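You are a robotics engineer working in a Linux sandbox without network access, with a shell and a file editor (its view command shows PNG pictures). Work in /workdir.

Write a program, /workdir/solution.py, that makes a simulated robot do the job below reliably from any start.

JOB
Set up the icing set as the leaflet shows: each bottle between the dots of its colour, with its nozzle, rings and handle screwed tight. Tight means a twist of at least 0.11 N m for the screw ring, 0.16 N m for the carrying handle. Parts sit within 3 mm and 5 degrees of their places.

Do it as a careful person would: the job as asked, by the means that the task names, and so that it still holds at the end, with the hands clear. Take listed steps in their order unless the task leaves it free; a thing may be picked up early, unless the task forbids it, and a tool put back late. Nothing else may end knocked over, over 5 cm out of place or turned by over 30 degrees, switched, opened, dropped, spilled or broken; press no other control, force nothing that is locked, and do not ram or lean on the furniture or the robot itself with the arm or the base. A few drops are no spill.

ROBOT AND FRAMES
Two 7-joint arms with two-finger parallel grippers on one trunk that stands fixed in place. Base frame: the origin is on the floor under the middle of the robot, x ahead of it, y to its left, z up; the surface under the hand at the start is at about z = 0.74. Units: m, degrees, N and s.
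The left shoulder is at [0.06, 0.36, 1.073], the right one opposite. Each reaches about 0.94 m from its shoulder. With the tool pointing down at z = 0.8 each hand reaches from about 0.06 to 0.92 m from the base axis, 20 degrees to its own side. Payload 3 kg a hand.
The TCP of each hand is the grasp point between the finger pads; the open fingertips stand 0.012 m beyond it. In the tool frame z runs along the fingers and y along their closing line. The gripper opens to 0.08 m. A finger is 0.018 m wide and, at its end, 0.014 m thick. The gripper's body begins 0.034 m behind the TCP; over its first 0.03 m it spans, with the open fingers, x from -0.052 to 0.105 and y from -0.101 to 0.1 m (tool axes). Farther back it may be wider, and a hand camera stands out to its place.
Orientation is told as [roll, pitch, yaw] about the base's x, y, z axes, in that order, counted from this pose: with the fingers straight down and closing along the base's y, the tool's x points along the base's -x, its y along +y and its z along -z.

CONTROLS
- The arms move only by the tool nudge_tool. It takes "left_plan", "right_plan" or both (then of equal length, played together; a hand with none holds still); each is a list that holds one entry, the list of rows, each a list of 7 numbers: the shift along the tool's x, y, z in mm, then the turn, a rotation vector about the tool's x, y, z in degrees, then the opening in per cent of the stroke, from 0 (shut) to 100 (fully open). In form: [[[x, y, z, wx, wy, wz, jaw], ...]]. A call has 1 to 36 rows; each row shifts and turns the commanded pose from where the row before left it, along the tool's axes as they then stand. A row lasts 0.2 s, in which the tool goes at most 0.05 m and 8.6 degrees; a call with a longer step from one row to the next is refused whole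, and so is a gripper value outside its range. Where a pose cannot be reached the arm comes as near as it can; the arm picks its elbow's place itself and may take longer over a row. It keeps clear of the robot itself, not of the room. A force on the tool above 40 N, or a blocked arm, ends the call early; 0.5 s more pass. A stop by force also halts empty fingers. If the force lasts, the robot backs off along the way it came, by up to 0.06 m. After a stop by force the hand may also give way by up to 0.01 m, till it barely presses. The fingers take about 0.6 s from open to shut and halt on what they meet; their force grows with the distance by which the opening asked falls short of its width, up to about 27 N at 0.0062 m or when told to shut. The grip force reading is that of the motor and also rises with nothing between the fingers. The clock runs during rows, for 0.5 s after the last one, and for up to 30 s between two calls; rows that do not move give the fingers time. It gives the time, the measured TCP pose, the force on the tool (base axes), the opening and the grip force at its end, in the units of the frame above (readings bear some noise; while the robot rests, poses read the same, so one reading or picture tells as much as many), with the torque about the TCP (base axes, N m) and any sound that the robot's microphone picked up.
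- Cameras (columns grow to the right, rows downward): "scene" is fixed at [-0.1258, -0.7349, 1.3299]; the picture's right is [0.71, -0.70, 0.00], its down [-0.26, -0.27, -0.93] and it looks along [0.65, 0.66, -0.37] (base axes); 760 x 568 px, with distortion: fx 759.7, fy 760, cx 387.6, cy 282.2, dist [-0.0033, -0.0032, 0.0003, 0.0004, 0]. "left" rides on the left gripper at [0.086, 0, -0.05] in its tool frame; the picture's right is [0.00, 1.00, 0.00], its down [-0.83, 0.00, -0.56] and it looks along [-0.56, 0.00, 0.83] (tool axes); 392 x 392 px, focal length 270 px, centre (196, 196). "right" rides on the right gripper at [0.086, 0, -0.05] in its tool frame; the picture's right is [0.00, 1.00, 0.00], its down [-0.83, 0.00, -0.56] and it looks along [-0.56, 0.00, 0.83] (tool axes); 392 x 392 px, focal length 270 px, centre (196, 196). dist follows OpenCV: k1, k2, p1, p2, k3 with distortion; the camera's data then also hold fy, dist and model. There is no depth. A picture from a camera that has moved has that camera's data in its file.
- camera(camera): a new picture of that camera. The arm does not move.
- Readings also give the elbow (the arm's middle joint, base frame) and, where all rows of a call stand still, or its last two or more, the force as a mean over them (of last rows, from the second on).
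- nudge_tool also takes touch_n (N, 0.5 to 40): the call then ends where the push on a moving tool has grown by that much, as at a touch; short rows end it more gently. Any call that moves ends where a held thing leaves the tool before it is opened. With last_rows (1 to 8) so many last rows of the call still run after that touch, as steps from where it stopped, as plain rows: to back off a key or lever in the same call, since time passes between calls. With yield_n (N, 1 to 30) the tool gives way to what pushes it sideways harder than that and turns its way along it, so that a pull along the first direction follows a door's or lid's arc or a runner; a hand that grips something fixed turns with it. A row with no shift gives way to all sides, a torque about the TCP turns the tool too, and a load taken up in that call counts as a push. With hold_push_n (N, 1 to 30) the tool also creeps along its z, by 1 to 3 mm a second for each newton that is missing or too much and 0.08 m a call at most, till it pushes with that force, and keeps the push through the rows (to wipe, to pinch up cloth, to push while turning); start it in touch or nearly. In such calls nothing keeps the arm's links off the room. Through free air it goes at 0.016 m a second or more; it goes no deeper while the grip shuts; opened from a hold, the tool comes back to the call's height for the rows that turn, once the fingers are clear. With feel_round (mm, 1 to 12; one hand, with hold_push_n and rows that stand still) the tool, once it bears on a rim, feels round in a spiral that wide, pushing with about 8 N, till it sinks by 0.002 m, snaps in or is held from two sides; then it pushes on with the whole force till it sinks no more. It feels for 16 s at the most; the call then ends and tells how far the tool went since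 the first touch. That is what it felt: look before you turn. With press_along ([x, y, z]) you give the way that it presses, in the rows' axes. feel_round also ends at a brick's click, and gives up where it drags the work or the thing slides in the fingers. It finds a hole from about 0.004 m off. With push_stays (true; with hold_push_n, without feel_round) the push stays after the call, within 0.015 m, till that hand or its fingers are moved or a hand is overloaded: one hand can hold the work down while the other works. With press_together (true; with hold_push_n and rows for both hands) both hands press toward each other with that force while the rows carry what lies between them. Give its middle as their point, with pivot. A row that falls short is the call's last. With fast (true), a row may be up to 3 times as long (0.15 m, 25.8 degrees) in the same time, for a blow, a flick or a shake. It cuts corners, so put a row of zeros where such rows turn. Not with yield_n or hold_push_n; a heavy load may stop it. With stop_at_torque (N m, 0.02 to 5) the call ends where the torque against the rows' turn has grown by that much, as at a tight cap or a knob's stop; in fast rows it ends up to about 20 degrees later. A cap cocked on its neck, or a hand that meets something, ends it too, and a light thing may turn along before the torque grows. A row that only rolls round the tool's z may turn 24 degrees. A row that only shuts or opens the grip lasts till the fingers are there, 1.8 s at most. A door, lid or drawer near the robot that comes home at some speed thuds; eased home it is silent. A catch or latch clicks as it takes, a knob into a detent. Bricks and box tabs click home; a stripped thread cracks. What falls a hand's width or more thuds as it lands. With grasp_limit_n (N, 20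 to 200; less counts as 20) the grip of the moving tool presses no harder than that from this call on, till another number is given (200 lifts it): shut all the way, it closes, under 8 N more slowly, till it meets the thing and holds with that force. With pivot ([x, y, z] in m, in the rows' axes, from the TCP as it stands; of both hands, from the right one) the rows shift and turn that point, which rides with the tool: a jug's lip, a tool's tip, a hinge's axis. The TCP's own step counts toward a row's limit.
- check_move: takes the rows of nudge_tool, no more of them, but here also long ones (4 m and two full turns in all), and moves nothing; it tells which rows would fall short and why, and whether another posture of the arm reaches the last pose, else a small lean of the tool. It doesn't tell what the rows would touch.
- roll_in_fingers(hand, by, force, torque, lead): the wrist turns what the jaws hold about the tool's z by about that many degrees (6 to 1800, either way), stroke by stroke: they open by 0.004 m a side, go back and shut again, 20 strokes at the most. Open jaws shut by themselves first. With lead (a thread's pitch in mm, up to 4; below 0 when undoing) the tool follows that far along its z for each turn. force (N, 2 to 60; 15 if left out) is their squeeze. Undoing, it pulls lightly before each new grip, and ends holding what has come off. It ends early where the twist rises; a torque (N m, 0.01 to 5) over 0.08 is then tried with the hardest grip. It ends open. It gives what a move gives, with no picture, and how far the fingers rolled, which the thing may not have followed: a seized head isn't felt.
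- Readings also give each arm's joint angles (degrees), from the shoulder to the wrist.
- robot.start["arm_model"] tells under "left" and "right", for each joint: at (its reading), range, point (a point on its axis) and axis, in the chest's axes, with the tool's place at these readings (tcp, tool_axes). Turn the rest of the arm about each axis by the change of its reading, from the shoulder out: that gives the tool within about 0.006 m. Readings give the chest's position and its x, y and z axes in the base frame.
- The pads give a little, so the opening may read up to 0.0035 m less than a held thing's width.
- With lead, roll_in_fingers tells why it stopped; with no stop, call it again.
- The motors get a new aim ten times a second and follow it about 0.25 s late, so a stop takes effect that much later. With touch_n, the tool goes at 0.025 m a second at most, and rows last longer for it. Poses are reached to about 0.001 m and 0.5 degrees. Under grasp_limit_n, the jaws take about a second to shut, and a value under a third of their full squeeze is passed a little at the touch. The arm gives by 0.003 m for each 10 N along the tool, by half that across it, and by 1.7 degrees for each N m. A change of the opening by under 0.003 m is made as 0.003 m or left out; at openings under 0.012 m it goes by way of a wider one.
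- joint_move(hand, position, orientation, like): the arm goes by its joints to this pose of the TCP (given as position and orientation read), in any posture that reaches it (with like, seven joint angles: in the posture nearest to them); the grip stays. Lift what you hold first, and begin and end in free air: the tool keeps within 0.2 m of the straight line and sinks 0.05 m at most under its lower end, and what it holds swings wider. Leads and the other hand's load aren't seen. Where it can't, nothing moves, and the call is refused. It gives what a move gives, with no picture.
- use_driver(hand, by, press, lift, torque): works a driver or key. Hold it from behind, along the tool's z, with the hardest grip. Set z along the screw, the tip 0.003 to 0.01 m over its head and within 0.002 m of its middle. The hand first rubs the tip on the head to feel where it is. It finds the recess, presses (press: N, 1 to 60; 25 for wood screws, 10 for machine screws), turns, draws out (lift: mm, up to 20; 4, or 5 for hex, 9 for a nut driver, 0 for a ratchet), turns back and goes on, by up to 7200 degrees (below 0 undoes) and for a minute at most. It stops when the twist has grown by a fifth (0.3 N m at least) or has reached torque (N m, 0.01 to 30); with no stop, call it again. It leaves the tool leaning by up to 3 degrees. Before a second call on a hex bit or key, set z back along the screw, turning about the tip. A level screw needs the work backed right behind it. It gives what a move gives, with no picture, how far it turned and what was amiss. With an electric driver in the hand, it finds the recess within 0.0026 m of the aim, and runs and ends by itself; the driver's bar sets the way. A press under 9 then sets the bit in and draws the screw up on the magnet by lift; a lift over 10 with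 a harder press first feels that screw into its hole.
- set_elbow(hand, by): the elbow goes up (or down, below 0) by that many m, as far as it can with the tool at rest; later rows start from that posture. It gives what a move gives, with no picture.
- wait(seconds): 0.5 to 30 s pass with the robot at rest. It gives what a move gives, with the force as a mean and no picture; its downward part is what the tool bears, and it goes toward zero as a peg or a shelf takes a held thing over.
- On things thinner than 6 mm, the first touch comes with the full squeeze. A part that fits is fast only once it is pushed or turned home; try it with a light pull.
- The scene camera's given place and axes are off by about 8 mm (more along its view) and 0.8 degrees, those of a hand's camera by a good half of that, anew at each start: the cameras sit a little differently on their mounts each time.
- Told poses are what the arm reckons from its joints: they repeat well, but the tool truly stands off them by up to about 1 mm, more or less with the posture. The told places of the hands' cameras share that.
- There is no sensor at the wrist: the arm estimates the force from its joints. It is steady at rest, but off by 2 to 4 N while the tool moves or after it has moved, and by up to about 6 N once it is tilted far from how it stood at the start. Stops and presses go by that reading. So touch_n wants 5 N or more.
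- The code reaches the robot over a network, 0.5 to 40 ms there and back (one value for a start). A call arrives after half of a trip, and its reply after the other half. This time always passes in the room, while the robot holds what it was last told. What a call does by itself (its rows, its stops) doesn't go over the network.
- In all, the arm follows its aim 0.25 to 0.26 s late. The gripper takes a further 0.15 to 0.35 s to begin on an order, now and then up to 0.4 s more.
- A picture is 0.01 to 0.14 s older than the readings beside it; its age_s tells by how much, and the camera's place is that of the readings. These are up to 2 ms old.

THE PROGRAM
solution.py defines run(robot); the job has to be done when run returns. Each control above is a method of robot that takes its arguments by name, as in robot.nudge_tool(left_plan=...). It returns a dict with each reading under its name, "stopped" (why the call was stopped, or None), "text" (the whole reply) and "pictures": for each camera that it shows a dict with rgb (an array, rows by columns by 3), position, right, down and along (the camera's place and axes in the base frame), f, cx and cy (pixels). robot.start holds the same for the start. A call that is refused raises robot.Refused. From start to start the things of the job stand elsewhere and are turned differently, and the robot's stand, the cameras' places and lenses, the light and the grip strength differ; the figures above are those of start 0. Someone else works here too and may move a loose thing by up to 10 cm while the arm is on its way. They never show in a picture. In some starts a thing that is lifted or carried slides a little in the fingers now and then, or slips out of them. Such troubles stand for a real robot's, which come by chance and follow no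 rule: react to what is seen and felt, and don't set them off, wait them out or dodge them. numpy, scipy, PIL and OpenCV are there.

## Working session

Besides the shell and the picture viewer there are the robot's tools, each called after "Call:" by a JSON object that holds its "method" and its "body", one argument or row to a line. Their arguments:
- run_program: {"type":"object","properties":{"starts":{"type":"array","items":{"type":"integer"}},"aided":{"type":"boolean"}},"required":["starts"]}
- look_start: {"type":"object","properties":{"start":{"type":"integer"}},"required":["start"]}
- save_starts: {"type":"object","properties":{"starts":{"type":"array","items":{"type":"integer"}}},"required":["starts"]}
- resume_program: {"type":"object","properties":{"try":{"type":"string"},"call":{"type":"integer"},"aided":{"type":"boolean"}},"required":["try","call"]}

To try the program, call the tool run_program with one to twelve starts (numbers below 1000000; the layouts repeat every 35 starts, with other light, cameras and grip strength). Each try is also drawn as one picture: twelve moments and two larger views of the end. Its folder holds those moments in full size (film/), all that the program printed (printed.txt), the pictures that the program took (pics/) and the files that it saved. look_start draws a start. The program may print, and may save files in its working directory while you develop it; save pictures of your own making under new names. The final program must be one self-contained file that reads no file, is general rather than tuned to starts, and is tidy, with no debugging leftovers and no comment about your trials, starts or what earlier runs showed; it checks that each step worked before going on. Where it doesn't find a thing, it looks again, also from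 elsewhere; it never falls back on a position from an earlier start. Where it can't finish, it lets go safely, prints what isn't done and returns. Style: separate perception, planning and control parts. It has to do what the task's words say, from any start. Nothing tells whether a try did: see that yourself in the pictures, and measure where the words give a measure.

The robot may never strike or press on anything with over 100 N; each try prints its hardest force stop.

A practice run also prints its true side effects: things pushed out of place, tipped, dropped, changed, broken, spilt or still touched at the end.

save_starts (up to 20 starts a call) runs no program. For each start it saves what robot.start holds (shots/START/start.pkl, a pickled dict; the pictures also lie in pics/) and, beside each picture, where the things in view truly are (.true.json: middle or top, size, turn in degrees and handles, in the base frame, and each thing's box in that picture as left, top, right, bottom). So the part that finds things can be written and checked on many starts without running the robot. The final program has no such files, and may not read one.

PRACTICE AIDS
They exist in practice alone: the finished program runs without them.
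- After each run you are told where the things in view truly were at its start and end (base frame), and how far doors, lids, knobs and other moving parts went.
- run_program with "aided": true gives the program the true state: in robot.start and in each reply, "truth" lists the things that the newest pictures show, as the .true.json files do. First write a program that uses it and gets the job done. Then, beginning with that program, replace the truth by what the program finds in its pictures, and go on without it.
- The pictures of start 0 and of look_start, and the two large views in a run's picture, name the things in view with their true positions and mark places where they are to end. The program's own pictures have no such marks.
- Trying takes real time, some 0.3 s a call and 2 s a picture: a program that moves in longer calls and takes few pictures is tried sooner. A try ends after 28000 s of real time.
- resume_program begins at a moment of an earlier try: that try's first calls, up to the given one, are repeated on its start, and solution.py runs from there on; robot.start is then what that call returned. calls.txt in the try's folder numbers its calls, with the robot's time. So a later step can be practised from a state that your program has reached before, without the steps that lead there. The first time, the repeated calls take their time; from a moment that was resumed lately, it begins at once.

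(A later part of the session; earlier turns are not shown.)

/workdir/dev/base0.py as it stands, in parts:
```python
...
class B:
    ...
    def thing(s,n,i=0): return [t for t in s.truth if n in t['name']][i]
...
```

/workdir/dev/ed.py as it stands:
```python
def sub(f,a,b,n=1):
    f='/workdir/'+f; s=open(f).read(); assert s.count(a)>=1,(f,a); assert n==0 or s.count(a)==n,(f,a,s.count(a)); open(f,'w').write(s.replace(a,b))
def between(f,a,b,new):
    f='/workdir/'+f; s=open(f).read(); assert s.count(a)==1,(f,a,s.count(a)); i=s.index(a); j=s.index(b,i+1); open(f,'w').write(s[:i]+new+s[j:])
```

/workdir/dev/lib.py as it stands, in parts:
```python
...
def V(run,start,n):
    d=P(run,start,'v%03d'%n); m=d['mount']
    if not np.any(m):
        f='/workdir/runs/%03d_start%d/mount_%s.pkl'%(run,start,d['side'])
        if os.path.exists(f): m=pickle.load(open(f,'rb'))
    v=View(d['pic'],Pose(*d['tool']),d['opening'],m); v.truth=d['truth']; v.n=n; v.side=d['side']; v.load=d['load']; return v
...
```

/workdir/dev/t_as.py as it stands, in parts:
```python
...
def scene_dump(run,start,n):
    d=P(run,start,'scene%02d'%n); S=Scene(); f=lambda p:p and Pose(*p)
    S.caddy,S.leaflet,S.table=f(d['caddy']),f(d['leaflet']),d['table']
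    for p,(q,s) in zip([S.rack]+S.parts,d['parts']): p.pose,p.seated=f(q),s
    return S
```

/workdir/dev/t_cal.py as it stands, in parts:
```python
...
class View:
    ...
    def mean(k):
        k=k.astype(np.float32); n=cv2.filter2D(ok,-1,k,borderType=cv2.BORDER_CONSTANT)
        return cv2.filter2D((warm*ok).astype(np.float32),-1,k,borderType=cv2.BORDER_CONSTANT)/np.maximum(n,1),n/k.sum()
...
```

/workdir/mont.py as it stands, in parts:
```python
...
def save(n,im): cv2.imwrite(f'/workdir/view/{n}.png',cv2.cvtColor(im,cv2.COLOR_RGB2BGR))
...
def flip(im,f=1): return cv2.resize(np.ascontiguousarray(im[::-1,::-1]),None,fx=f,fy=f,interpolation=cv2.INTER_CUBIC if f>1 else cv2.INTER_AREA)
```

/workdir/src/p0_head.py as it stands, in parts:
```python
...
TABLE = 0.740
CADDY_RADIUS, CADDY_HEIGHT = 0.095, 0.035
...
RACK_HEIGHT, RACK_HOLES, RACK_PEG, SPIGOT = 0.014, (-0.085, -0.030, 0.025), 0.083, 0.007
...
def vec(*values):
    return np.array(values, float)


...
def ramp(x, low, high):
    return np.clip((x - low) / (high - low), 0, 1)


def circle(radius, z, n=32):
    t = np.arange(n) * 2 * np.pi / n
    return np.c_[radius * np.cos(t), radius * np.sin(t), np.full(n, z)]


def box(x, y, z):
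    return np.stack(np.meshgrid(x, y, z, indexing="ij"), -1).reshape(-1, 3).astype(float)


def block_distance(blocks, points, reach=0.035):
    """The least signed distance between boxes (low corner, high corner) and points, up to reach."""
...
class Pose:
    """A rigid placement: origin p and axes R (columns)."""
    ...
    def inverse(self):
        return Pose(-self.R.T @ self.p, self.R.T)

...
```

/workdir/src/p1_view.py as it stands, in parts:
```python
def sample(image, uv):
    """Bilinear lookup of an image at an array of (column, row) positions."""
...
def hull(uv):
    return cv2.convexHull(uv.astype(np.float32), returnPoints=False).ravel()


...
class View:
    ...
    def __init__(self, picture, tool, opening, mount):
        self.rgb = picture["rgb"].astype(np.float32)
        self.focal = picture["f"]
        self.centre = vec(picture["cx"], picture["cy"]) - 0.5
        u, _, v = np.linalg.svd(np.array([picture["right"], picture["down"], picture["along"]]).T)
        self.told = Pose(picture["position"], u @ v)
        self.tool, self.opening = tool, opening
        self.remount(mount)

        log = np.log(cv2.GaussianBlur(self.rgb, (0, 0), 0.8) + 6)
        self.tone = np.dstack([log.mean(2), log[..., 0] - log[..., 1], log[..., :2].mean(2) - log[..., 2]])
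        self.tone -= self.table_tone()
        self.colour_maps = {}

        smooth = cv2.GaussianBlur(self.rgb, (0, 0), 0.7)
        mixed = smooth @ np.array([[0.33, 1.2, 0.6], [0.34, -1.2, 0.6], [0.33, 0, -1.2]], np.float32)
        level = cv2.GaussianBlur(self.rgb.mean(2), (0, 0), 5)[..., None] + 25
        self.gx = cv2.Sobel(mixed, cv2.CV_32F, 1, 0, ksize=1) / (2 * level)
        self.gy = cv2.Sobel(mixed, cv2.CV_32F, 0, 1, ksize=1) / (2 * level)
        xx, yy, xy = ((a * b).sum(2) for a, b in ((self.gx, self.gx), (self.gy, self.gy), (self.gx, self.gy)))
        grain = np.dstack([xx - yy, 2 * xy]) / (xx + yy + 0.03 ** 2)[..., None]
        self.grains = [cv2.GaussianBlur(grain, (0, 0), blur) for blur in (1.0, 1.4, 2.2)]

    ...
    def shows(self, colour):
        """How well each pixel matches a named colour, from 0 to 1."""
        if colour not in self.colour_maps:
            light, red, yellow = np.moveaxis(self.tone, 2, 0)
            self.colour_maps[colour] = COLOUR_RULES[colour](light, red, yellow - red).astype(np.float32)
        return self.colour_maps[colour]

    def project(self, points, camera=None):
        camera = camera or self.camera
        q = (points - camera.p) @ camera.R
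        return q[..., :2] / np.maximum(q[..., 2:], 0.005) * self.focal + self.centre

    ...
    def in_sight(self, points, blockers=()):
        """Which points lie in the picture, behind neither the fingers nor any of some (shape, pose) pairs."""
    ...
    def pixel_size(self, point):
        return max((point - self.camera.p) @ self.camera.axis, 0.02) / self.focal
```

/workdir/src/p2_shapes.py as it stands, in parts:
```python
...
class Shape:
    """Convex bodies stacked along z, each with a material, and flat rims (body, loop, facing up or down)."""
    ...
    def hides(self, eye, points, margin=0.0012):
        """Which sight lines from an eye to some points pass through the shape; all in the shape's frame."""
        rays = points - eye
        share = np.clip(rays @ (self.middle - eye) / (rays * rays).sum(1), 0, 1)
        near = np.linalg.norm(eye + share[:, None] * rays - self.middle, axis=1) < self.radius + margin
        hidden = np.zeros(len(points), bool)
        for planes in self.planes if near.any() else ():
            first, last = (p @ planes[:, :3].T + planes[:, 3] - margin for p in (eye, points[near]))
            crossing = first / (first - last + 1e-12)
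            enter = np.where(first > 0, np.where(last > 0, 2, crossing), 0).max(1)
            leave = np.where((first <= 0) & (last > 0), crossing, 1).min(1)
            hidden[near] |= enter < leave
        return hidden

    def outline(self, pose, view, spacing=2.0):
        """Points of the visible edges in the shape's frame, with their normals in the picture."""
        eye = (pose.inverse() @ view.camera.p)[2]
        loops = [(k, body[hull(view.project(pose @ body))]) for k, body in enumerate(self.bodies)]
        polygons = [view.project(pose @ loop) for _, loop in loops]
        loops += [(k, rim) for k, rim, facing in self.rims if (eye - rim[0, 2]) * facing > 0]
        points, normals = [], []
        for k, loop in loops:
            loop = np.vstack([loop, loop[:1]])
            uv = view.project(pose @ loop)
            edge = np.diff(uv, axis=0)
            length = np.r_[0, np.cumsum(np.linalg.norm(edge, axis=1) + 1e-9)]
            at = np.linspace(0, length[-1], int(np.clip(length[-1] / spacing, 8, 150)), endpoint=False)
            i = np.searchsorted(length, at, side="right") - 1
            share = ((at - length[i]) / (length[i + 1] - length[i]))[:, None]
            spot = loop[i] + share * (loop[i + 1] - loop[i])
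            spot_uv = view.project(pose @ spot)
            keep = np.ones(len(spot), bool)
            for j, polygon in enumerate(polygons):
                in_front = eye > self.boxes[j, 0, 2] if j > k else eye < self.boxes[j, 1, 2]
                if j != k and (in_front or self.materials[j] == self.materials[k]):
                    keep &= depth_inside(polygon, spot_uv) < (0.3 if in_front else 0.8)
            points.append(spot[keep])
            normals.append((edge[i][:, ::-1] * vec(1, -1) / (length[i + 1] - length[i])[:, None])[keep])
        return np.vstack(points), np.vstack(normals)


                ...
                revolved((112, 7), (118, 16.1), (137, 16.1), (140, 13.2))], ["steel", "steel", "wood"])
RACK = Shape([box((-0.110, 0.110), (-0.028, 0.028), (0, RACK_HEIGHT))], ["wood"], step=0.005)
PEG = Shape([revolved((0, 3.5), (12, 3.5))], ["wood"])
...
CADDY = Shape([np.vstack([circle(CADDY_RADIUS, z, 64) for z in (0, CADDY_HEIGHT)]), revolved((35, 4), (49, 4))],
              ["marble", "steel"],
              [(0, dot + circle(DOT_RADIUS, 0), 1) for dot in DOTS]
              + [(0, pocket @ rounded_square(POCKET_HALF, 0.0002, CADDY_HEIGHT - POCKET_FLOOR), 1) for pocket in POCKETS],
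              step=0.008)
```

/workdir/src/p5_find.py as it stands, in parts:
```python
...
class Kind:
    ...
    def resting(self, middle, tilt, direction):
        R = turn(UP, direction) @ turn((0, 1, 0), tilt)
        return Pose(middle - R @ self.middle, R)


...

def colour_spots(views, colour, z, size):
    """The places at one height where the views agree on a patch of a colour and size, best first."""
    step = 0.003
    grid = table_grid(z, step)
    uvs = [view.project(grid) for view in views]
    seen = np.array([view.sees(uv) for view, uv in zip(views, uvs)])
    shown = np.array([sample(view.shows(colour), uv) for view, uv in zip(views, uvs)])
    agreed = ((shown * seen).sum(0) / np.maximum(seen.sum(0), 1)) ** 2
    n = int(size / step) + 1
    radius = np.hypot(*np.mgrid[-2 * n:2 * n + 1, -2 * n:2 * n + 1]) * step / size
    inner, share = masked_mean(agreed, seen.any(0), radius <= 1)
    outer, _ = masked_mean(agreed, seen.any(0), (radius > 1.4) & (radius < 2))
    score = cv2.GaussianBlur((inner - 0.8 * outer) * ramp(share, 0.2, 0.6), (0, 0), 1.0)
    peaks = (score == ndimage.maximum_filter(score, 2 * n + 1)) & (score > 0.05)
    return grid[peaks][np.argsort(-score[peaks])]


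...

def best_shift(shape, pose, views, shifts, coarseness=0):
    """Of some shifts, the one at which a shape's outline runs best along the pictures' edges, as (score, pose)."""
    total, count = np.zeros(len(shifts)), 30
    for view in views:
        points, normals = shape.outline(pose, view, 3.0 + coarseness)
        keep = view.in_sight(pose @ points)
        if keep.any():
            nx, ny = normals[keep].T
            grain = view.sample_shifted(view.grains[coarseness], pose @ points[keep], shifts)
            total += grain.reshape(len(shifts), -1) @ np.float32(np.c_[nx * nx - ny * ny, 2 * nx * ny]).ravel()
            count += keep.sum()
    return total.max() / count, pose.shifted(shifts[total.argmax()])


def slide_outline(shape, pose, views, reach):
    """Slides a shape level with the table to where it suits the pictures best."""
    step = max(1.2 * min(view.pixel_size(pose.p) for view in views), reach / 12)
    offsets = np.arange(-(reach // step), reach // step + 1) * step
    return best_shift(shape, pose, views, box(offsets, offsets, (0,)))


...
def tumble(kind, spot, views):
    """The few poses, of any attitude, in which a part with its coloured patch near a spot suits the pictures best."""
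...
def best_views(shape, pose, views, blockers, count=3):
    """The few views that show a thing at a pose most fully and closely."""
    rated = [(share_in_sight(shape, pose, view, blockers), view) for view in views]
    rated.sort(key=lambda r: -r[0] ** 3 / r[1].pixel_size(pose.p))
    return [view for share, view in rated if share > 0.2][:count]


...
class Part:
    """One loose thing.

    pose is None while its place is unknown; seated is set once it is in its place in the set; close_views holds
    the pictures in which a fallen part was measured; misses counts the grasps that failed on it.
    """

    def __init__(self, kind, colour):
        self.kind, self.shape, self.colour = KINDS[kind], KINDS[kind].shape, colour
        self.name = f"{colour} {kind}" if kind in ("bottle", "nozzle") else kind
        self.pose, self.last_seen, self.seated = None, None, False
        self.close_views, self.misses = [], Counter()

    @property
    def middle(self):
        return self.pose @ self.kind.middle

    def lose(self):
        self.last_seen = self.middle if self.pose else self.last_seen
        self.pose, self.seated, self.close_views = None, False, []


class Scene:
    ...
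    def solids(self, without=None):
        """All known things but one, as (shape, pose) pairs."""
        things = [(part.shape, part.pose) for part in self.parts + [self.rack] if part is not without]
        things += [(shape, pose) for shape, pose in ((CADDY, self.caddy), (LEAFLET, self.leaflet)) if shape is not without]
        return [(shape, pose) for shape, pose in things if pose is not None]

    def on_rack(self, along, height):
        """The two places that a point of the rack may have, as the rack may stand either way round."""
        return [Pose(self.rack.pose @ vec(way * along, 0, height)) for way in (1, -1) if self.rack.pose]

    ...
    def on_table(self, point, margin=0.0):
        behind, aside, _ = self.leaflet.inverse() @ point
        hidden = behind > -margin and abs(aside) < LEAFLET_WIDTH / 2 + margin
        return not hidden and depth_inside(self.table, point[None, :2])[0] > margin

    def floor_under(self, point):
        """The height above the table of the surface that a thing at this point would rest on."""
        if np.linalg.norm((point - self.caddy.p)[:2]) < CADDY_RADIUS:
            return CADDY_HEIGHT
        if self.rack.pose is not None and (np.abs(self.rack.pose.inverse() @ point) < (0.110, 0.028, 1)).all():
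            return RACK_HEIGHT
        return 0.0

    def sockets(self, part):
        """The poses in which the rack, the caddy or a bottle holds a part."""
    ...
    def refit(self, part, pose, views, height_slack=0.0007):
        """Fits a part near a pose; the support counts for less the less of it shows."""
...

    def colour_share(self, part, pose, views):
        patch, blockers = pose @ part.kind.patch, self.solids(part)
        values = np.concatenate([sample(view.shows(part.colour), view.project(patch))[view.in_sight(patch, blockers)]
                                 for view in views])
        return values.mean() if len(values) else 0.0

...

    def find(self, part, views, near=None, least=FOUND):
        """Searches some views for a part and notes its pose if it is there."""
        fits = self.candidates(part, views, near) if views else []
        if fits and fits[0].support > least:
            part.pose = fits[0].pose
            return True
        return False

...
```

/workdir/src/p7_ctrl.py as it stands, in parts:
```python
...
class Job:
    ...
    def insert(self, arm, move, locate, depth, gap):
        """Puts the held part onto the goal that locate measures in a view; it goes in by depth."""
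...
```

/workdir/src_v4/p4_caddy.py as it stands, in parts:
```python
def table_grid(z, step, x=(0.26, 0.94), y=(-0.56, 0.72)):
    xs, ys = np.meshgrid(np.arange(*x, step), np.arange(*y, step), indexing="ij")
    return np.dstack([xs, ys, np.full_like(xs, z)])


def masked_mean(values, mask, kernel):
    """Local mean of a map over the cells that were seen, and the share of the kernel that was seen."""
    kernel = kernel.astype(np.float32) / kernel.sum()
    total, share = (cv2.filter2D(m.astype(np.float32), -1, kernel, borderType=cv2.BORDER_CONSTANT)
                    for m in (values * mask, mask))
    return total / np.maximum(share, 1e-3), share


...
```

View /workdir/view/a.png

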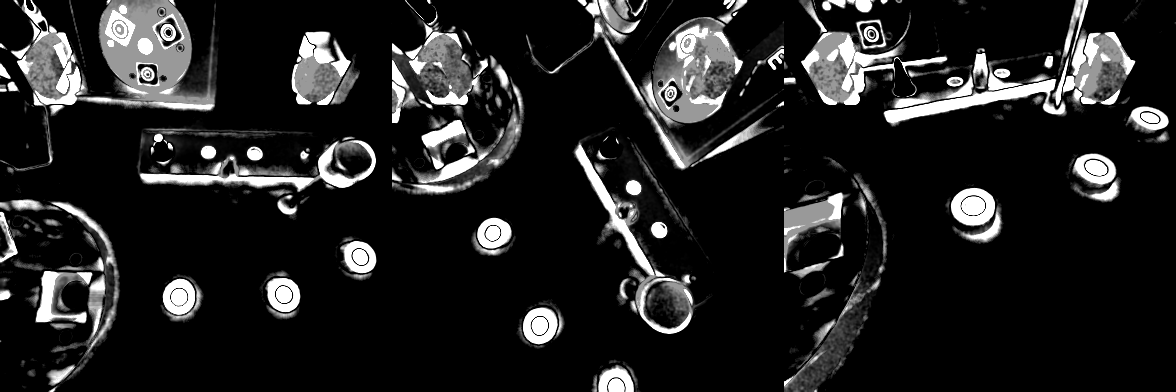

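```bash
cd /workdir/dev; python - <<'E'
from ed import *
sub('src/p2_shapes.py','''        rays = points - eye
        share =''','''        rays = points - eye
        rays *= 1 - 2 * margin / np.linalg.norm(rays, axis=1, keepdims=True)
        share =''')
sub('src/p2_shapes.py','for p in (eye, points[near]))','for p in (eye, eye + rays[near]))')
sub('src/p2_shapes.py','''    def outline(self''','''    def encloses(self, points, margin=0.003):
        """Which points, in the shape's frame, lie well inside it."""
        return np.any([(points @ planes[:, :3].T + planes[:, 3]).max(1) < -margin for planes in self.planes], 0)

    def outline(self''')
sub('src/p1_view.py','''        self.grains =''','''        self.edges = (xx + yy) / (xx + yy + 0.04 ** 2)
        self.grains =''')
between('src/p5_find.py','def colour_spots(','def best_shift','''def agreement(views, cues, points):
    """The summed and the number of the views' cues at some points; a cue is a picture with NaN where it says nothing."""
    values = np.array([sample(cue, view.project(points)) for view, cue in zip(views, cues)])
    return np.nansum(values, 0), np.isfinite(values).sum(0)


def level_spots(views, cues, z, size):
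    """The places at one height where the views' cues agree on a patch of some size, best first."""
    step = 0.003
    grid = table_grid(z, step)
    total, count = agreement(views, cues, grid)
    agreed = (total / np.maximum(count, 1)) ** 2
    n = int(size / step) + 1
    radius = np.hypot(*np.mgrid[-2 * n:2 * n + 1, -2 * n:2 * n + 1]) * step / size
    inner, share = masked_mean(agreed, count > 0, radius <= 1)
    outer, _ = masked_mean(agreed, count > 0, (radius > 1.4) & (radius < 2))
    score = cv2.GaussianBlur((inner - 0.8 * outer) * ramp(share, 0.2, 0.6), (0, 0), 1.0)
    peaks = (score == ndimage.maximum_filter(score, 2 * n + 1)) & (score > 0.05)
    return grid[peaks][np.argsort(-score[peaks])]


def space_spots(views, cues, near, size):
    """The places in the space round a point where the views' cues agree on a patch of some size, best first."""
    step = size / 4
    span = np.arange(-0.2, 0.2, step)
    grid = np.stack(np.meshgrid(near[0] + span, near[1] + span, TABLE + np.arange(0, 0.19, step)), -1)
    total, count = agreement(views, cues, grid)
    agreed = (total / np.maximum(count, 2)) ** 2
    inner, outer = (ndimage.gaussian_filter(agreed, blur, mode="constant") for blur in (2, 6))
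    score = inner - 0.8 * outer
    peaks = (score == ndimage.maximum_filter(score, 9)) & (score > 0.04)
    return grid[peaks][np.argsort(-score[peaks])]


''')
sub('src/p5_find.py','''    the pictures in which a fallen part was measured; misses counts the grasps that failed on it.''','''    the pictures in which a fallen part was measured, mirages the places where it only seemed to be; misses counts
    the grasps that failed on it.''')
sub('src/p5_find.py','self.close_views, self.misses = [], Counter()','self.close_views, self.mirages, self.misses = [], [], Counter()')
between('src/p5_find.py','    def colour_share(','    def find(self','''    def strange_edges(self, part, view):
        """A cue to parts without a telling colour: how thick the edges lie that no known thing accounts for."""
        unknown = view.free.copy()
        holes = [hole @ circle(0.009, 0) for along in RACK_HOLES for hole in self.on_rack(along, RACK_HEIGHT)]
        bodies = holes + [peg @ PEG.points for peg in self.on_rack(RACK_PEG, RACK_HEIGHT)]
        for shape, pose in self.solids(part):
            if shape is RACK or shape is CADDY:
                bodies += [point[None] for point in pose @ shape.outline(pose, view, 1.0)[0]]
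                bodies += [pose @ body for body in shape.bodies[1:]] + [pose @ circle(CADDY_RADIUS, CADDY_HEIGHT)][:0]
            else:
                bodies += [pose @ body for body in shape.bodies]
        for body in bodies:
            uv = view.project(body)
            polygon = np.round(uv[hull(uv)]).astype(np.int32)
            cv2.fillConvexPoly(unknown, polygon, 0)
            cv2.polylines(unknown, [np.vstack([polygon, polygon])], True, 0, 5)
        blur = 0.3 * part.kind.size / view.pixel_size(self.caddy.p * vec(0, 0, 1) + view.camera.p * vec(1, 1, 0))
        edges, share = (cv2.GaussianBlur(np.float32(image), (0, 0), 3) for image in (view.edges * unknown, unknown))
        return np.float32(np.where((share > 0.25) & (view.free > 0), ramp(edges / (share + 0.2), 0.08, 0.35), np.nan))

    def cue_sets(self, part, views, fallen):
        """The cues to a part in some views: its colour, and for a fallen pale one strange edges as well."""
        sets = [[np.where(view.free, view.shows(part.colour), np.float32(np.nan)) for view in views]]
        if fallen and part.colour in ("silver", "white"):
            sets.insert(0, [self.strange_edges(part, view) for view in views])
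        return sets

    def is_possible(self, part, pose, views, near):
        """Whether a part at a pose would be on the table, near where it is sought, and in sight."""
        point, blockers = pose @ part.kind.middle, self.solids(part)
        return (self.on_table(point, -0.05 * (point[2] > TABLE + 0.025) * (near is not None))
                and (near is None or np.linalg.norm((point - near)[:2]) < 0.2)
                and all(np.linalg.norm(point - mirage) > 0.012 for mirage in part.mirages)
                and any(view.in_sight(pose @ part.kind.patch, blockers).mean() > 0.4 for view in views))

    def clashes(self, part, pose):
        """Whether a part at a pose would pass through another thing, other than by standing in a socket."""
        skin = pose @ part.shape.skin[::3]
        return (all(np.linalg.norm(socket.p - pose.p) > part.kind.size for socket in self.sockets(part))
                and any(shape.encloses(other.inverse() @ skin).mean() > 0.1 for shape, other in self.solids(part)
                        if np.linalg.norm(other @ shape.middle - skin[0]) < shape.radius + 2 * part.shape.radius))

    def is_borne(self, part, pose):
        """Whether a part at a pose touches the table or another thing."""
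        things = np.vstack([other @ shape.skin for shape, other in self.solids(part)])
        return ((pose @ part.shape.points)[:, 2].min() < TABLE + 0.005
                or block_distance(part.shape.boxes, pose.inverse() @ things) < 0.006)

    def cue_share(self, part, pose, views, cues):
        patch, blockers = pose @ part.kind.patch, self.solids(part)
        values = np.concatenate([sample(cue, view.project(patch))[view.in_sight(patch, blockers)]
                                 for view, cue in zip(views, cues)])
        return np.nansum(values) / max(np.isfinite(values).sum(), 1)

    def slid(self, part, trials, views, reach):
        """The best few poses when each trial, a list of poses at one place, is slid to suit the pictures."""
        slid = []
        for poses in trials:
            seeing = best_views(part.shape, poses[0], views, self.solids(part))
            if seeing:
                slid.append(max((slide_outline(part.shape, pose, seeing, reach) for pose in poses), key=lambda s: s[0]))
        return [pose for _, pose in sorted(slid, key=lambda s: -s[0])[:6]]

    def rested(self, part, views, cues, near, floor, rest):
        """Poses in which a part may rest in one way on one floor, at the places that some cues point to."""
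        (tilt, height, directions), trials = rest, []
        for spot in level_spots(views, cues, TABLE + floor + height, part.kind.size)[:40]:
            poses = [part.kind.resting(spot, tilt, direction) for direction in directions]
            if (len(trials) < max(4, 12 // len(poses)) and self.is_possible(part, poses[0], views, near)
                    and (part is self.rack or any(self.floor_under(spot + d) == floor for d in circle(0.012, 0, 6)))):
                trials.append(poses)
        return self.slid(part, trials, views, min(0.6 * part.kind.size + 0.002, 0.02))

    def tumbled(self, part, views, cues, near):
        """Yields, for each place that some cues point to, the poses of any attitude that a part may have there."""
        for spot in space_spots(views, cues, near, part.kind.size):
            pose = Pose(spot - part.kind.middle)
            if self.is_possible(part, pose, views, near):
                yield tumble(part.kind, spot, best_views(part.shape, pose, views, self.solids(part)) or views)

    def candidates(self, part, views, near=None):
        """Fits of a part in some views, best first. Odd ways of resting are tried only if the usual ones fail."""
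        def consider(poses, bonus=0.0):
            for fit in (self.refit(part, pose, views) for pose in poses):
                share = max(self.cue_share(part, fit.pose, views, cues) for cues in cue_sets)
                fit.support = (fit.support + bonus) * ramp(share, 0.03, 0.3)
                if self.is_possible(part, fit.pose, views, near) and not (
                        fallen and (self.clashes(part, fit.pose) or not self.is_borne(part, fit.pose))):
                    fits.append(fit)

        def best():
            return max([fit.support for fit in fits], default=0)

        fits, fallen = [], near is not None and len(views) > 1 and part is not self.rack
        cue_sets, enough = self.cue_sets(part, views, fallen), self.BEYOND_DOUBT if fallen else self.CERTAIN
        known = [[pose] for pose in self.sockets(part) + [part.pose] if pose and self.is_possible(part, pose, views, near)]
        consider(self.slid(part, known, views, 0.004), 0.0 if fallen else 0.05)
        floors = (0.0,) if part is self.rack else (0.0, RACK_HEIGHT, CADDY_HEIGHT)
        for floor, cues in itertools.product(floors, cue_sets):
            for rest in part.kind.rests if best() < enough else ():
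                consider(self.rested(part, views, cues, near, floor, rest))
                if part.kind.name != "ring" and best() > enough:
                    break
        patches = self.tumbled(part, views, cue_sets[0], near)
        for _ in range(2 * fallen):
            if best() < self.CERTAIN:
                consider(next(patches, []), -0.04)
        return sorted(fits, key=lambda fit: -fit.support)

''')
sub('src/p5_find.py','''                bodies += [pose @ body for body in shape.bodies[1:]] + [pose @ circle(CADDY_RADIUS, CADDY_HEIGHT)][:0]
''','''                bodies += [pose @ body for body in shape.bodies[1:]]
''')
sub('src/p5_find.py','''        blur = 0.3 * part.kind.size / view.pixel_size(self.caddy.p * vec(0, 0, 1) + view.camera.p * vec(1, 1, 0))
''','')
sub('src/p2_shapes.py','''RACK = Shape([box((-0.110, 0.110), (-0.028, 0.028), (0, RACK_HEIGHT))], ["wood"], step=0.005)''','''RACK = Shape([box((-0.110, 0.110), (-0.028, 0.028), (0, RACK_HEIGHT))], ["wood"], step=0.005)''')
E
cat > t_d2.py <<'E'
from t_as import *
ims=[]
for run,st,dump,ns,idx,key in ((17,14,86,[150,151],9,'silver'),(17,14,87,[152,153],9,'silver'),(17,16,13,[46,47],9,'silver'),(17,12,13,[70,71],4,'screw')):
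    S=scene_dump(run,st,dump); part=S.parts[idx]; part.pose=None; views=[V(run,st,n) for n in ns]
    ims+=[flip((np.dstack([np.nan_to_num(c,nan=0),np.nan_to_num(c,nan=0),np.nan_to_num(c,nan=.5)])*160+v.rgb*.35).astype(np.uint8),.75) for v in views for c in [S.strange_edges(part,v)]]
save('a',grid(ims,4))
E
grep -E "DUMP|find silver" ../runs/017_start16/log.txt | sed -n '14,22p' | cut -c1-80; grep -B8 "find ring \[70" ../runs/017_start12/log.txt | grep DUMP
```

```text
 304.6     DUMP 13 search
 340.0     DUMP 14 search
 348.4     find silver nozzle [49, 50] 7.4s | 0.41 at [0.8832, -0.2277, 0.7586] 
 364.1     find silver nozzle [49, 50, 51, 52] 8.8s | 0.53 at [0.6458, -0.2742, 
 364.1     DUMP 15 inspect
 380.9     find silver nozzle [53, 54] 7.8s | 0.66 at [0.645, -0.2746, 0.7493] t
 380.9     DUMP 16 relay
 502.3     DUMP 17 search
 507.9     DUMP 18 inspect
```

```bash
cd /workdir; ls; wc -l src/*; cat build.sh; cat src/p0_head.py src/p1_view.py src/p2_shapes.py
```

```text
L
S
build.sh
dev
mont.py
pics
runs
shots
solution.py
src
src_v1
src_v2
src_v3
src_v4
start0
view
   134 src/p0_head.py
   122 src/p1_view.py
   114 src/p2_shapes.py
    72 src/p3_fit.py
   125 src/p4_caddy.py
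   441 src/p5_find.py
   422 src/p6_plan.py
   674 src/p7_ctrl.py
  2104 total
#!/bin/bash
cd /workdir; cat src/p*.py > solution.py
if [ "$1" != final ]; then cat dev/tail.py >> solution.py; [ -n "$1" ] && cat dev/$1 >> solution.py; fi
python -c "compile(open('/workdir/solution.py').read(),'s','exec')" && wc -l solution.py
"""Sets up the icing set: bottles into the caddy, nozzles into the bottles, rings and handle screwed tight.

The file has three parts. Perception finds the things in the hand cameras' pictures, planning chooses hands,
grasps and paths, and control moves the arms and checks every step. Units are metres and degrees.
"""
import itertools
from collections import Counter
from functools import partial

import cv2
import numpy as np
from scipy import ndimage
from scipy.optimize import least_squares
from scipy.spatial import ConvexHull
from scipy.spatial.transform import Rotation

# The set, as its leaflet shows it. COLOURS runs anticlockwise round the caddy.
COLOURS = ("pink", "green", "chocolate")
NOZZLE_FOR = {"pink": "gold", "green": "blue", "chocolate": "silver"}
TABLE = 0.740
CADDY_RADIUS, CADDY_HEIGHT = 0.095, 0.035
POCKET_CIRCLE, POCKET_FLOOR, POCKET_HALF = 0.055, 0.010, 0.023
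DOT_RADIUS, DOT_CIRCLE, DOT_SPREAD, DOT_HEIGHT = 0.007, 0.072, 29.0, 0.0355
RACK_HEIGHT, RACK_HOLES, RACK_PEG, SPIGOT = 0.014, (-0.085, -0.030, 0.025), 0.083, 0.007
LEAFLET_WIDTH = 0.42
NECK_TOP, RING_START, RING_SEAT, HANDLE_START = 0.098, 0.0955, 0.089, 0.005

# The robot.
SIDES = {"left": 1, "right": -1}
OTHER = {"left": "right", "right": "left"}
STROKE = 0.08
PAD_CORNER = np.array([0.009, 0.0093, 0.009])
CAMERA_PLACE, CAMERA_PITCH = np.array([0.086, 0.0, -0.05]), 34.0
TOOL_DOWN = np.diag([-1.0, 1.0, -1.0])
UP = np.array([0.0, 0.0, 1.0])


# ----------------------------------------------------------------------------------------------------------------
# Geometry
# ----------------------------------------------------------------------------------------------------------------

def vec(*values):
    return np.array(values, float)


def unit(v):
    return v / max(np.linalg.norm(v), 1e-12)


def turn(axis, degrees):
    return Rotation.from_rotvec(unit(np.asarray(axis, float)) * np.radians(degrees)).as_matrix()


def turn_between(a, b):
    """The rotation vector of the shortest turn from one direction to another."""
    return unit(np.cross(a, b)) * np.radians(angle_between(a, b))


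def angle_between(a, b):
    return np.degrees(np.arccos(np.clip(unit(a) @ unit(b), -1, 1)))


def heading(degrees):
    return vec(np.cos(np.radians(degrees)), np.sin(np.radians(degrees)), 0)


def bearing(v):
    return np.degrees(np.arctan2(v[1], v[0]))


def wrap(degrees, period=360):
    return (degrees + period / 2) % period - period / 2


def ramp(x, low, high):
    return np.clip((x - low) / (high - low), 0, 1)


def circle(radius, z, n=32):
    t = np.arange(n) * 2 * np.pi / n
    return np.c_[radius * np.cos(t), radius * np.sin(t), np.full(n, z)]


def box(x, y, z):
    return np.stack(np.meshgrid(x, y, z, indexing="ij"), -1).reshape(-1, 3).astype(float)


def block_distance(blocks, points, reach=0.035):
    """The least signed distance between boxes (low corner, high corner) and points, up to reach."""
    least = reach
    for low, high in blocks:
        close = points[((points > low - least) & (points < high + least)).all(1)]
        if len(close):
            beyond = np.maximum(low - close, close - high)
            least = min(least, (np.linalg.norm(np.maximum(beyond, 0), axis=1) + np.minimum(beyond.max(1), 0)).min())
    return least


class Pose:
    """A rigid placement: origin p and axes R (columns)."""

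    def __init__(self, p, R=np.eye(3)):
        self.p, self.R = np.array(p, float), np.array(R, float)

    def __matmul__(self, other):
        if isinstance(other, Pose):
            return Pose(self.p + self.R @ other.p, self.R @ other.R)
        return np.asarray(other) @ self.R.T + self.p

    def inverse(self):
        return Pose(-self.R.T @ self.p, self.R.T)

    def shifted(self, d):
        return Pose(self.p + d, self.R)

    def backed(self, distance):
        return self.shifted(-distance * self.axis)

    def gap(self, other):
        """Distance and angle to another pose."""
        return np.linalg.norm(other.p - self.p), np.degrees(Rotation.from_matrix(self.R.T @ other.R).magnitude())

    @property
    def axis(self):
        return self.R[:, 2]


def small_pose(x):
    return Pose(x[:3], Rotation.from_rotvec(x[3:6]).as_matrix())


# ----------------------------------------------------------------------------------------------------------------
# Perception
# ----------------------------------------------------------------------------------------------------------------

def sample(image, uv):
    """Bilinear lookup of an image at an array of (column, row) positions."""
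    uv = np.asarray(uv, np.float32)
    flat = uv.reshape(-1, 2)
    padded = np.zeros((-(-len(flat) // 256) * 256, 2), np.float32)
    padded[:len(flat)] = flat
    out = cv2.remap(image, padded.reshape(-1, 256, 2), None, cv2.INTER_LINEAR, borderMode=cv2.BORDER_REPLICATE)
    return out.reshape((-1,) + image.shape[2:])[:len(flat)].reshape(uv.shape[:-1] + image.shape[2:])


def hull(uv):
    return cv2.convexHull(uv.astype(np.float32), returnPoints=False).ravel()


def depth_inside(polygon, uv):
    """Signed distance of points from the border of a convex polygon, positive inside."""
    edge = np.roll(polygon, -1, 0) - polygon
    inward = np.c_[-edge[:, 1], edge[:, 0]] / np.maximum(np.linalg.norm(edge, axis=1), 1e-9)[:, None]
    return ((uv[:, None] - polygon) * inward).sum(-1).min(1)


def local_contrast(light):
    """How far each pixel's brightness stands off its surroundings."""
    coarse = cv2.medianBlur(np.uint8(np.clip(128 + 60 * light, 0, 255)), 31)
    return np.abs(light - (coarse - 128.0) / 60)


# Each rule takes log brightness, redness and yellowness beyond redness, all relative to the table top.
COLOUR_RULES = {
    "table": lambda light, red, tint: ramp(np.hypot(red, red + tint), 0.12, 0.06),
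    "pink": lambda light, red, tint: ramp(tint, -0.15, -0.28) * ramp(red, 0.25, 0.4),
    "green": lambda light, red, tint: ramp(tint, 0.15, 0.3) * ramp(red, 0.08, -0.02),
    "chocolate": lambda light, red, tint: ramp(red, 0.14, 0.28) * ramp(abs(tint), 0.2, 0.1) * ramp(light, -0.2, -0.5),
    "blue": lambda light, red, tint: ramp(red + tint, -0.15, -0.35),
    "gold": lambda light, red, tint: ramp(tint, 0.4, 0.65),
    "silver": lambda light, red, tint: np.maximum(
        ramp(local_contrast(light), 0.08, 0.25) * ramp(abs(tint - 0.1), 0.4, 0.25) * ramp(red + tint, -0.2, -0.1),
        0.6 * ramp(abs(red - 0.25), 0.2, 0.1) * ramp(abs(tint - 0.05), 0.18, 0.1) * ramp(light, -0.1, -0.3)),
    "wood": lambda light, red, tint: ramp(red, 0.22, 0.3) * ramp(abs(tint - 0.28), 0.22, 0.14),
    "white": lambda light, red, tint: (ramp(abs(red - 0.17), 0.12, 0.07) * ramp(abs(tint - 0.04), 0.12, 0.06)
                                       * ramp(light, -0.6, -0.2)),
}


class View:
    """One picture of a hand camera, with its geometry and the maps that the finders work on."""

    def __init__(self, picture, tool, opening, mount):
        self.rgb = picture["rgb"].astype(np.float32)
        self.focal = picture["f"]
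        self.centre = vec(picture["cx"], picture["cy"]) - 0.5
        u, _, v = np.linalg.svd(np.array([picture["right"], picture["down"], picture["along"]]).T)
        self.told = Pose(picture["position"], u @ v)
        self.tool, self.opening = tool, opening
        self.remount(mount)

        log = np.log(cv2.GaussianBlur(self.rgb, (0, 0), 0.8) + 6)
        self.tone = np.dstack([log.mean(2), log[..., 0] - log[..., 1], log[..., :2].mean(2) - log[..., 2]])
        self.tone -= self.table_tone()
        self.colour_maps = {}

        smooth = cv2.GaussianBlur(self.rgb, (0, 0), 0.7)
        mixed = smooth @ np.array([[0.33, 1.2, 0.6], [0.34, -1.2, 0.6], [0.33, 0, -1.2]], np.float32)
        level = cv2.GaussianBlur(self.rgb.mean(2), (0, 0), 5)[..., None] + 25
        self.gx = cv2.Sobel(mixed, cv2.CV_32F, 1, 0, ksize=1) / (2 * level)
        self.gy = cv2.Sobel(mixed, cv2.CV_32F, 0, 1, ksize=1) / (2 * level)
        xx, yy, xy = ((a * b).sum(2) for a, b in ((self.gx, self.gx), (self.gy, self.gy), (self.gx, self.gy)))
        grain = np.dstack([xx - yy, 2 * xy]) / (xx + yy + 0.03 ** 2)[..., None]
        self.edges = (xx + yy) / (xx + yy + 0.04 ** 2)
        self.grains = [cv2.GaussianBlur(grain, (0, 0), blur) for blur in (1.0, 1.4, 2.2)]

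    def remount(self, mount):
        self.camera = self.told @ small_pose(mount)
        self.free = np.zeros(self.rgb.shape[:2], np.uint8)
        self.free[2:-2, 2:-2] = 1
        for body in finger_bodies(-1, self.opening) + finger_bodies(1, self.opening):
            uv = self.project(self.tool @ body)
            polygon = np.round(uv[hull(uv)]).astype(np.int32)
            cv2.fillConvexPoly(self.free, polygon, 0)
            cv2.polylines(self.free, [polygon], True, 0, 8)

    def table_tone(self):
        """The colour of the blue table top, against which all other colours are judged."""
        tones = self.tone[::3, ::3][self.free[::3, ::3] > 0]
        cool = tones[:, 1] + tones[:, 2]
        return np.median(tones[cool < np.percentile(cool, 20) + 0.15], 0)

    def shows(self, colour):
        """How well each pixel matches a named colour, from 0 to 1."""
        if colour not in self.colour_maps:
            light, red, yellow = np.moveaxis(self.tone, 2, 0)
            self.colour_maps[colour] = COLOUR_RULES[colour](light, red, yellow - red).astype(np.float32)
        return self.colour_maps[colour]

    def project(self, points, camera=None):
        camera = camera or self.camera
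        q = (points - camera.p) @ camera.R
        return q[..., :2] / np.maximum(q[..., 2:], 0.005) * self.focal + self.centre

    def sample_shifted(self, image, points, shifts):
        """Looks up an image at the places of some points (columns) under each of some shifts (rows)."""
        points, shifts = (np.float32(v @ self.camera.R).T for v in (points - self.camera.p, shifts))
        x, y, z = (shift[:, None] + point for shift, point in zip(shifts, points))
        scale = np.float32(self.focal) / np.maximum(z, 0.005)
        column, row = np.float32(self.centre)
        return cv2.remap(image, x * scale + column, y * scale + row, cv2.INTER_LINEAR, borderMode=cv2.BORDER_REPLICATE)

    def sees(self, uv):
        return sample(self.free, uv) > 0

    def in_sight(self, points, blockers=()):
        """Which points lie in the picture, behind neither the fingers nor any of some (shape, pose) pairs."""
        visible = self.sees(self.project(points))
        for shape, pose in blockers:
            if visible.any():
                back = pose.inverse()
                visible[visible] = ~shape.hides(back @ self.camera.p, back @ points[visible])
        return visible

    def pixel_size(self, point):
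        return max((point - self.camera.p) @ self.camera.axis, 0.02) / self.focal


def finger_bodies(side, opening):
    """The pad and the shank of one finger as convex bodies in the tool frame."""
    pad = np.vstack([box((-0.009, 0.009), (0, 0.014), (0.010,)), box((-0.009, 0.009), (0, 0.017), (-0.009,))])
    shank = np.vstack([box((-0.011, 0.011), (0.008, 0.018), (-0.006,)), box((-0.016, 0.016), (0.018, 0.05), (-0.034,))])
    return [(body + vec(0, opening / 2, 0)) * vec(1, side, 1) for body in (pad, shank)]


def rounded_square(half, corner, z):
    t = np.radians([0, 30, 60, 90])
    arc = np.c_[half - corner + corner * np.cos(t), half - corner + corner * np.sin(t), np.full(4, z)]
    return np.vstack([arc @ turn(UP, 90 * k).T for k in range(4)])


def revolved(*profile):
    """A convex body of revolution from (height, radius) pairs in millimetres."""
    return np.vstack([circle(r / 1000, z / 1000) for z, r in profile])


def skin_of(body, planes, step):
    """Points spread over the surface of a convex body."""
    axes = [np.linspace(a, b, int((b - a) / step) + 2) for a, b in zip(body.min(0), body.max(0))]
    points = np.stack(np.meshgrid(*axes), -1).reshape(-1, 3)
    beyond = points @ planes[:, :3].T + planes[:, 3]
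    depth, face = beyond.max(1), beyond.argmax(1)
    return (points - depth[:, None] * planes[face, :3])[np.abs(depth) < step / 2]


class Shape:
    """Convex bodies stacked along z, each with a material, and flat rims (body, loop, facing up or down)."""

    def __init__(self, bodies, materials, rims=(), step=0.004):
        self.bodies, self.materials, self.rims = bodies, materials, rims
        self.points = np.vstack(bodies)
        self.height = self.points[:, 2].max()
        self.middle = vec(0, 0, self.height / 2)
        self.radius = np.linalg.norm(self.points - self.middle, axis=1).max()
        self.planes = [np.unique(ConvexHull(body).equations.round(6), axis=0) for body in bodies]
        self.boxes = np.array([(body.min(0), body.max(0)) for body in bodies])
        self.skin = np.vstack([skin_of(body, planes, step) for body, planes in zip(bodies, self.planes)])

    def hides(self, eye, points, margin=0.0012):
        """Which sight lines from an eye to some points pass through the shape; all in the shape's frame."""
        rays = points - eye
        rays *= 1 - 2 * margin / np.linalg.norm(rays, axis=1, keepdims=True)
        share = np.clip(rays @ (self.middle - eye) / (rays * rays).sum(1), 0, 1)
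        near = np.linalg.norm(eye + share[:, None] * rays - self.middle, axis=1) < self.radius + margin
        hidden = np.zeros(len(points), bool)
        for planes in self.planes if near.any() else ():
            first, last = (p @ planes[:, :3].T + planes[:, 3] - margin for p in (eye, eye + rays[near]))
            crossing = first / (first - last + 1e-12)
            enter = np.where(first > 0, np.where(last > 0, 2, crossing), 0).max(1)
            leave = np.where((first <= 0) & (last > 0), crossing, 1).min(1)
            hidden[near] |= enter < leave
        return hidden

    def encloses(self, points, margin=0.003):
        """Which points, in the shape's frame, lie well inside it."""
        return np.any([(points @ planes[:, :3].T + planes[:, 3]).max(1) < -margin for planes in self.planes], 0)

    def outline(self, pose, view, spacing=2.0):
        """Points of the visible edges in the shape's frame, with their normals in the picture."""
        eye = (pose.inverse() @ view.camera.p)[2]
        loops = [(k, body[hull(view.project(pose @ body))]) for k, body in enumerate(self.bodies)]
        polygons = [view.project(pose @ loop) for _, loop in loops]
        loops += [(k, rim) for k, rim, facing in self.rims if (eye - rim[0, 2]) * facing > 0]
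        points, normals = [], []
        for k, loop in loops:
            loop = np.vstack([loop, loop[:1]])
            uv = view.project(pose @ loop)
            edge = np.diff(uv, axis=0)
            length = np.r_[0, np.cumsum(np.linalg.norm(edge, axis=1) + 1e-9)]
            at = np.linspace(0, length[-1], int(np.clip(length[-1] / spacing, 8, 150)), endpoint=False)
            i = np.searchsorted(length, at, side="right") - 1
            share = ((at - length[i]) / (length[i + 1] - length[i]))[:, None]
            spot = loop[i] + share * (loop[i + 1] - loop[i])
            spot_uv = view.project(pose @ spot)
            keep = np.ones(len(spot), bool)
            for j, polygon in enumerate(polygons):
                in_front = eye > self.boxes[j, 0, 2] if j > k else eye < self.boxes[j, 1, 2]
                if j != k and (in_front or self.materials[j] == self.materials[k]):
                    keep &= depth_inside(polygon, spot_uv) < (0.3 if in_front else 0.8)
            points.append(spot[keep])
            normals.append((edge[i][:, ::-1] * vec(1, -1) / (length[i + 1] - length[i])[:, None])[keep])
        return np.vstack(points), np.vstack(normals)


# The caddy's pockets and dots in its own frame, in the order of COLOURS, two dots to a pocket.
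POCKETS = [Pose(POCKET_CIRCLE * heading(120 * k) + POCKET_FLOOR * UP, turn(UP, 120 * k)) for k in range(3)]
DOTS = np.array([DOT_CIRCLE * heading(120 * k + side * DOT_SPREAD) + DOT_HEIGHT * UP
                 for k in range(3) for side in (-1, 1)])

BOTTLE = Shape(
    [np.vstack([rounded_square(0.0217, 0.005, 0.0005), rounded_square(0.0217, 0.005, 0.0727),
                rounded_square(0.020, 0.005, 0.0788), rounded_square(0.0138, 0.008, 0.085)]),
     revolved((85, 12.45), (98.2, 12.45))],
    ["body", "white"], [(1, revolved((98.2, 8.9)), 1), (1, revolved((98.2, 12.45)), 1)])
RING = Shape([revolved((0, 16.45), (15.5, 16.45))], ["white"],
             [(0, revolved((15.5, 9.05)), 1), (0, revolved((15.5, 16.45)), 1),
              (0, revolved((0, 12.5)), -1), (0, revolved((0, 16.45)), -1)])
NOZZLE = Shape([revolved((0, 8), (7, 8)), revolved((7, 12), (9, 12)), revolved((9, 8.4), (19.5, 8.4), (40.8, 3))],
               ["body"] * 3)
HANDLE = Shape([revolved((0, 12), (3, 12), (20, 7), (21, 5)), revolved((21, 5), (112, 5)),
                revolved((112, 7), (118, 16.1), (137, 16.1), (140, 13.2))], ["steel", "steel", "wood"])
RACK = Shape([box((-0.110, 0.110), (-0.028, 0.028), (0, RACK_HEIGHT))], ["wood"], step=0.005)
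PEG = Shape([revolved((0, 3.5), (12, 3.5))], ["wood"])
LEAFLET = Shape([np.vstack([box((x,), (-LEAFLET_WIDTH / 2, LEAFLET_WIDTH / 2), (z,))
                            for x, z in ((0, 0), (0.135, 0.265), (0.195, 0))])], ["card"], step=0.014)
CADDY = Shape([np.vstack([circle(CADDY_RADIUS, z, 64) for z in (0, CADDY_HEIGHT)]), revolved((35, 4), (49, 4))],
              ["marble", "steel"],
              [(0, dot + circle(DOT_RADIUS, 0), 1) for dot in DOTS]
              + [(0, pocket @ rounded_square(POCKET_HALF, 0.0002, CADDY_HEIGHT - POCKET_FLOOR), 1) for pocket in POCKETS],
              step=0.008)
```

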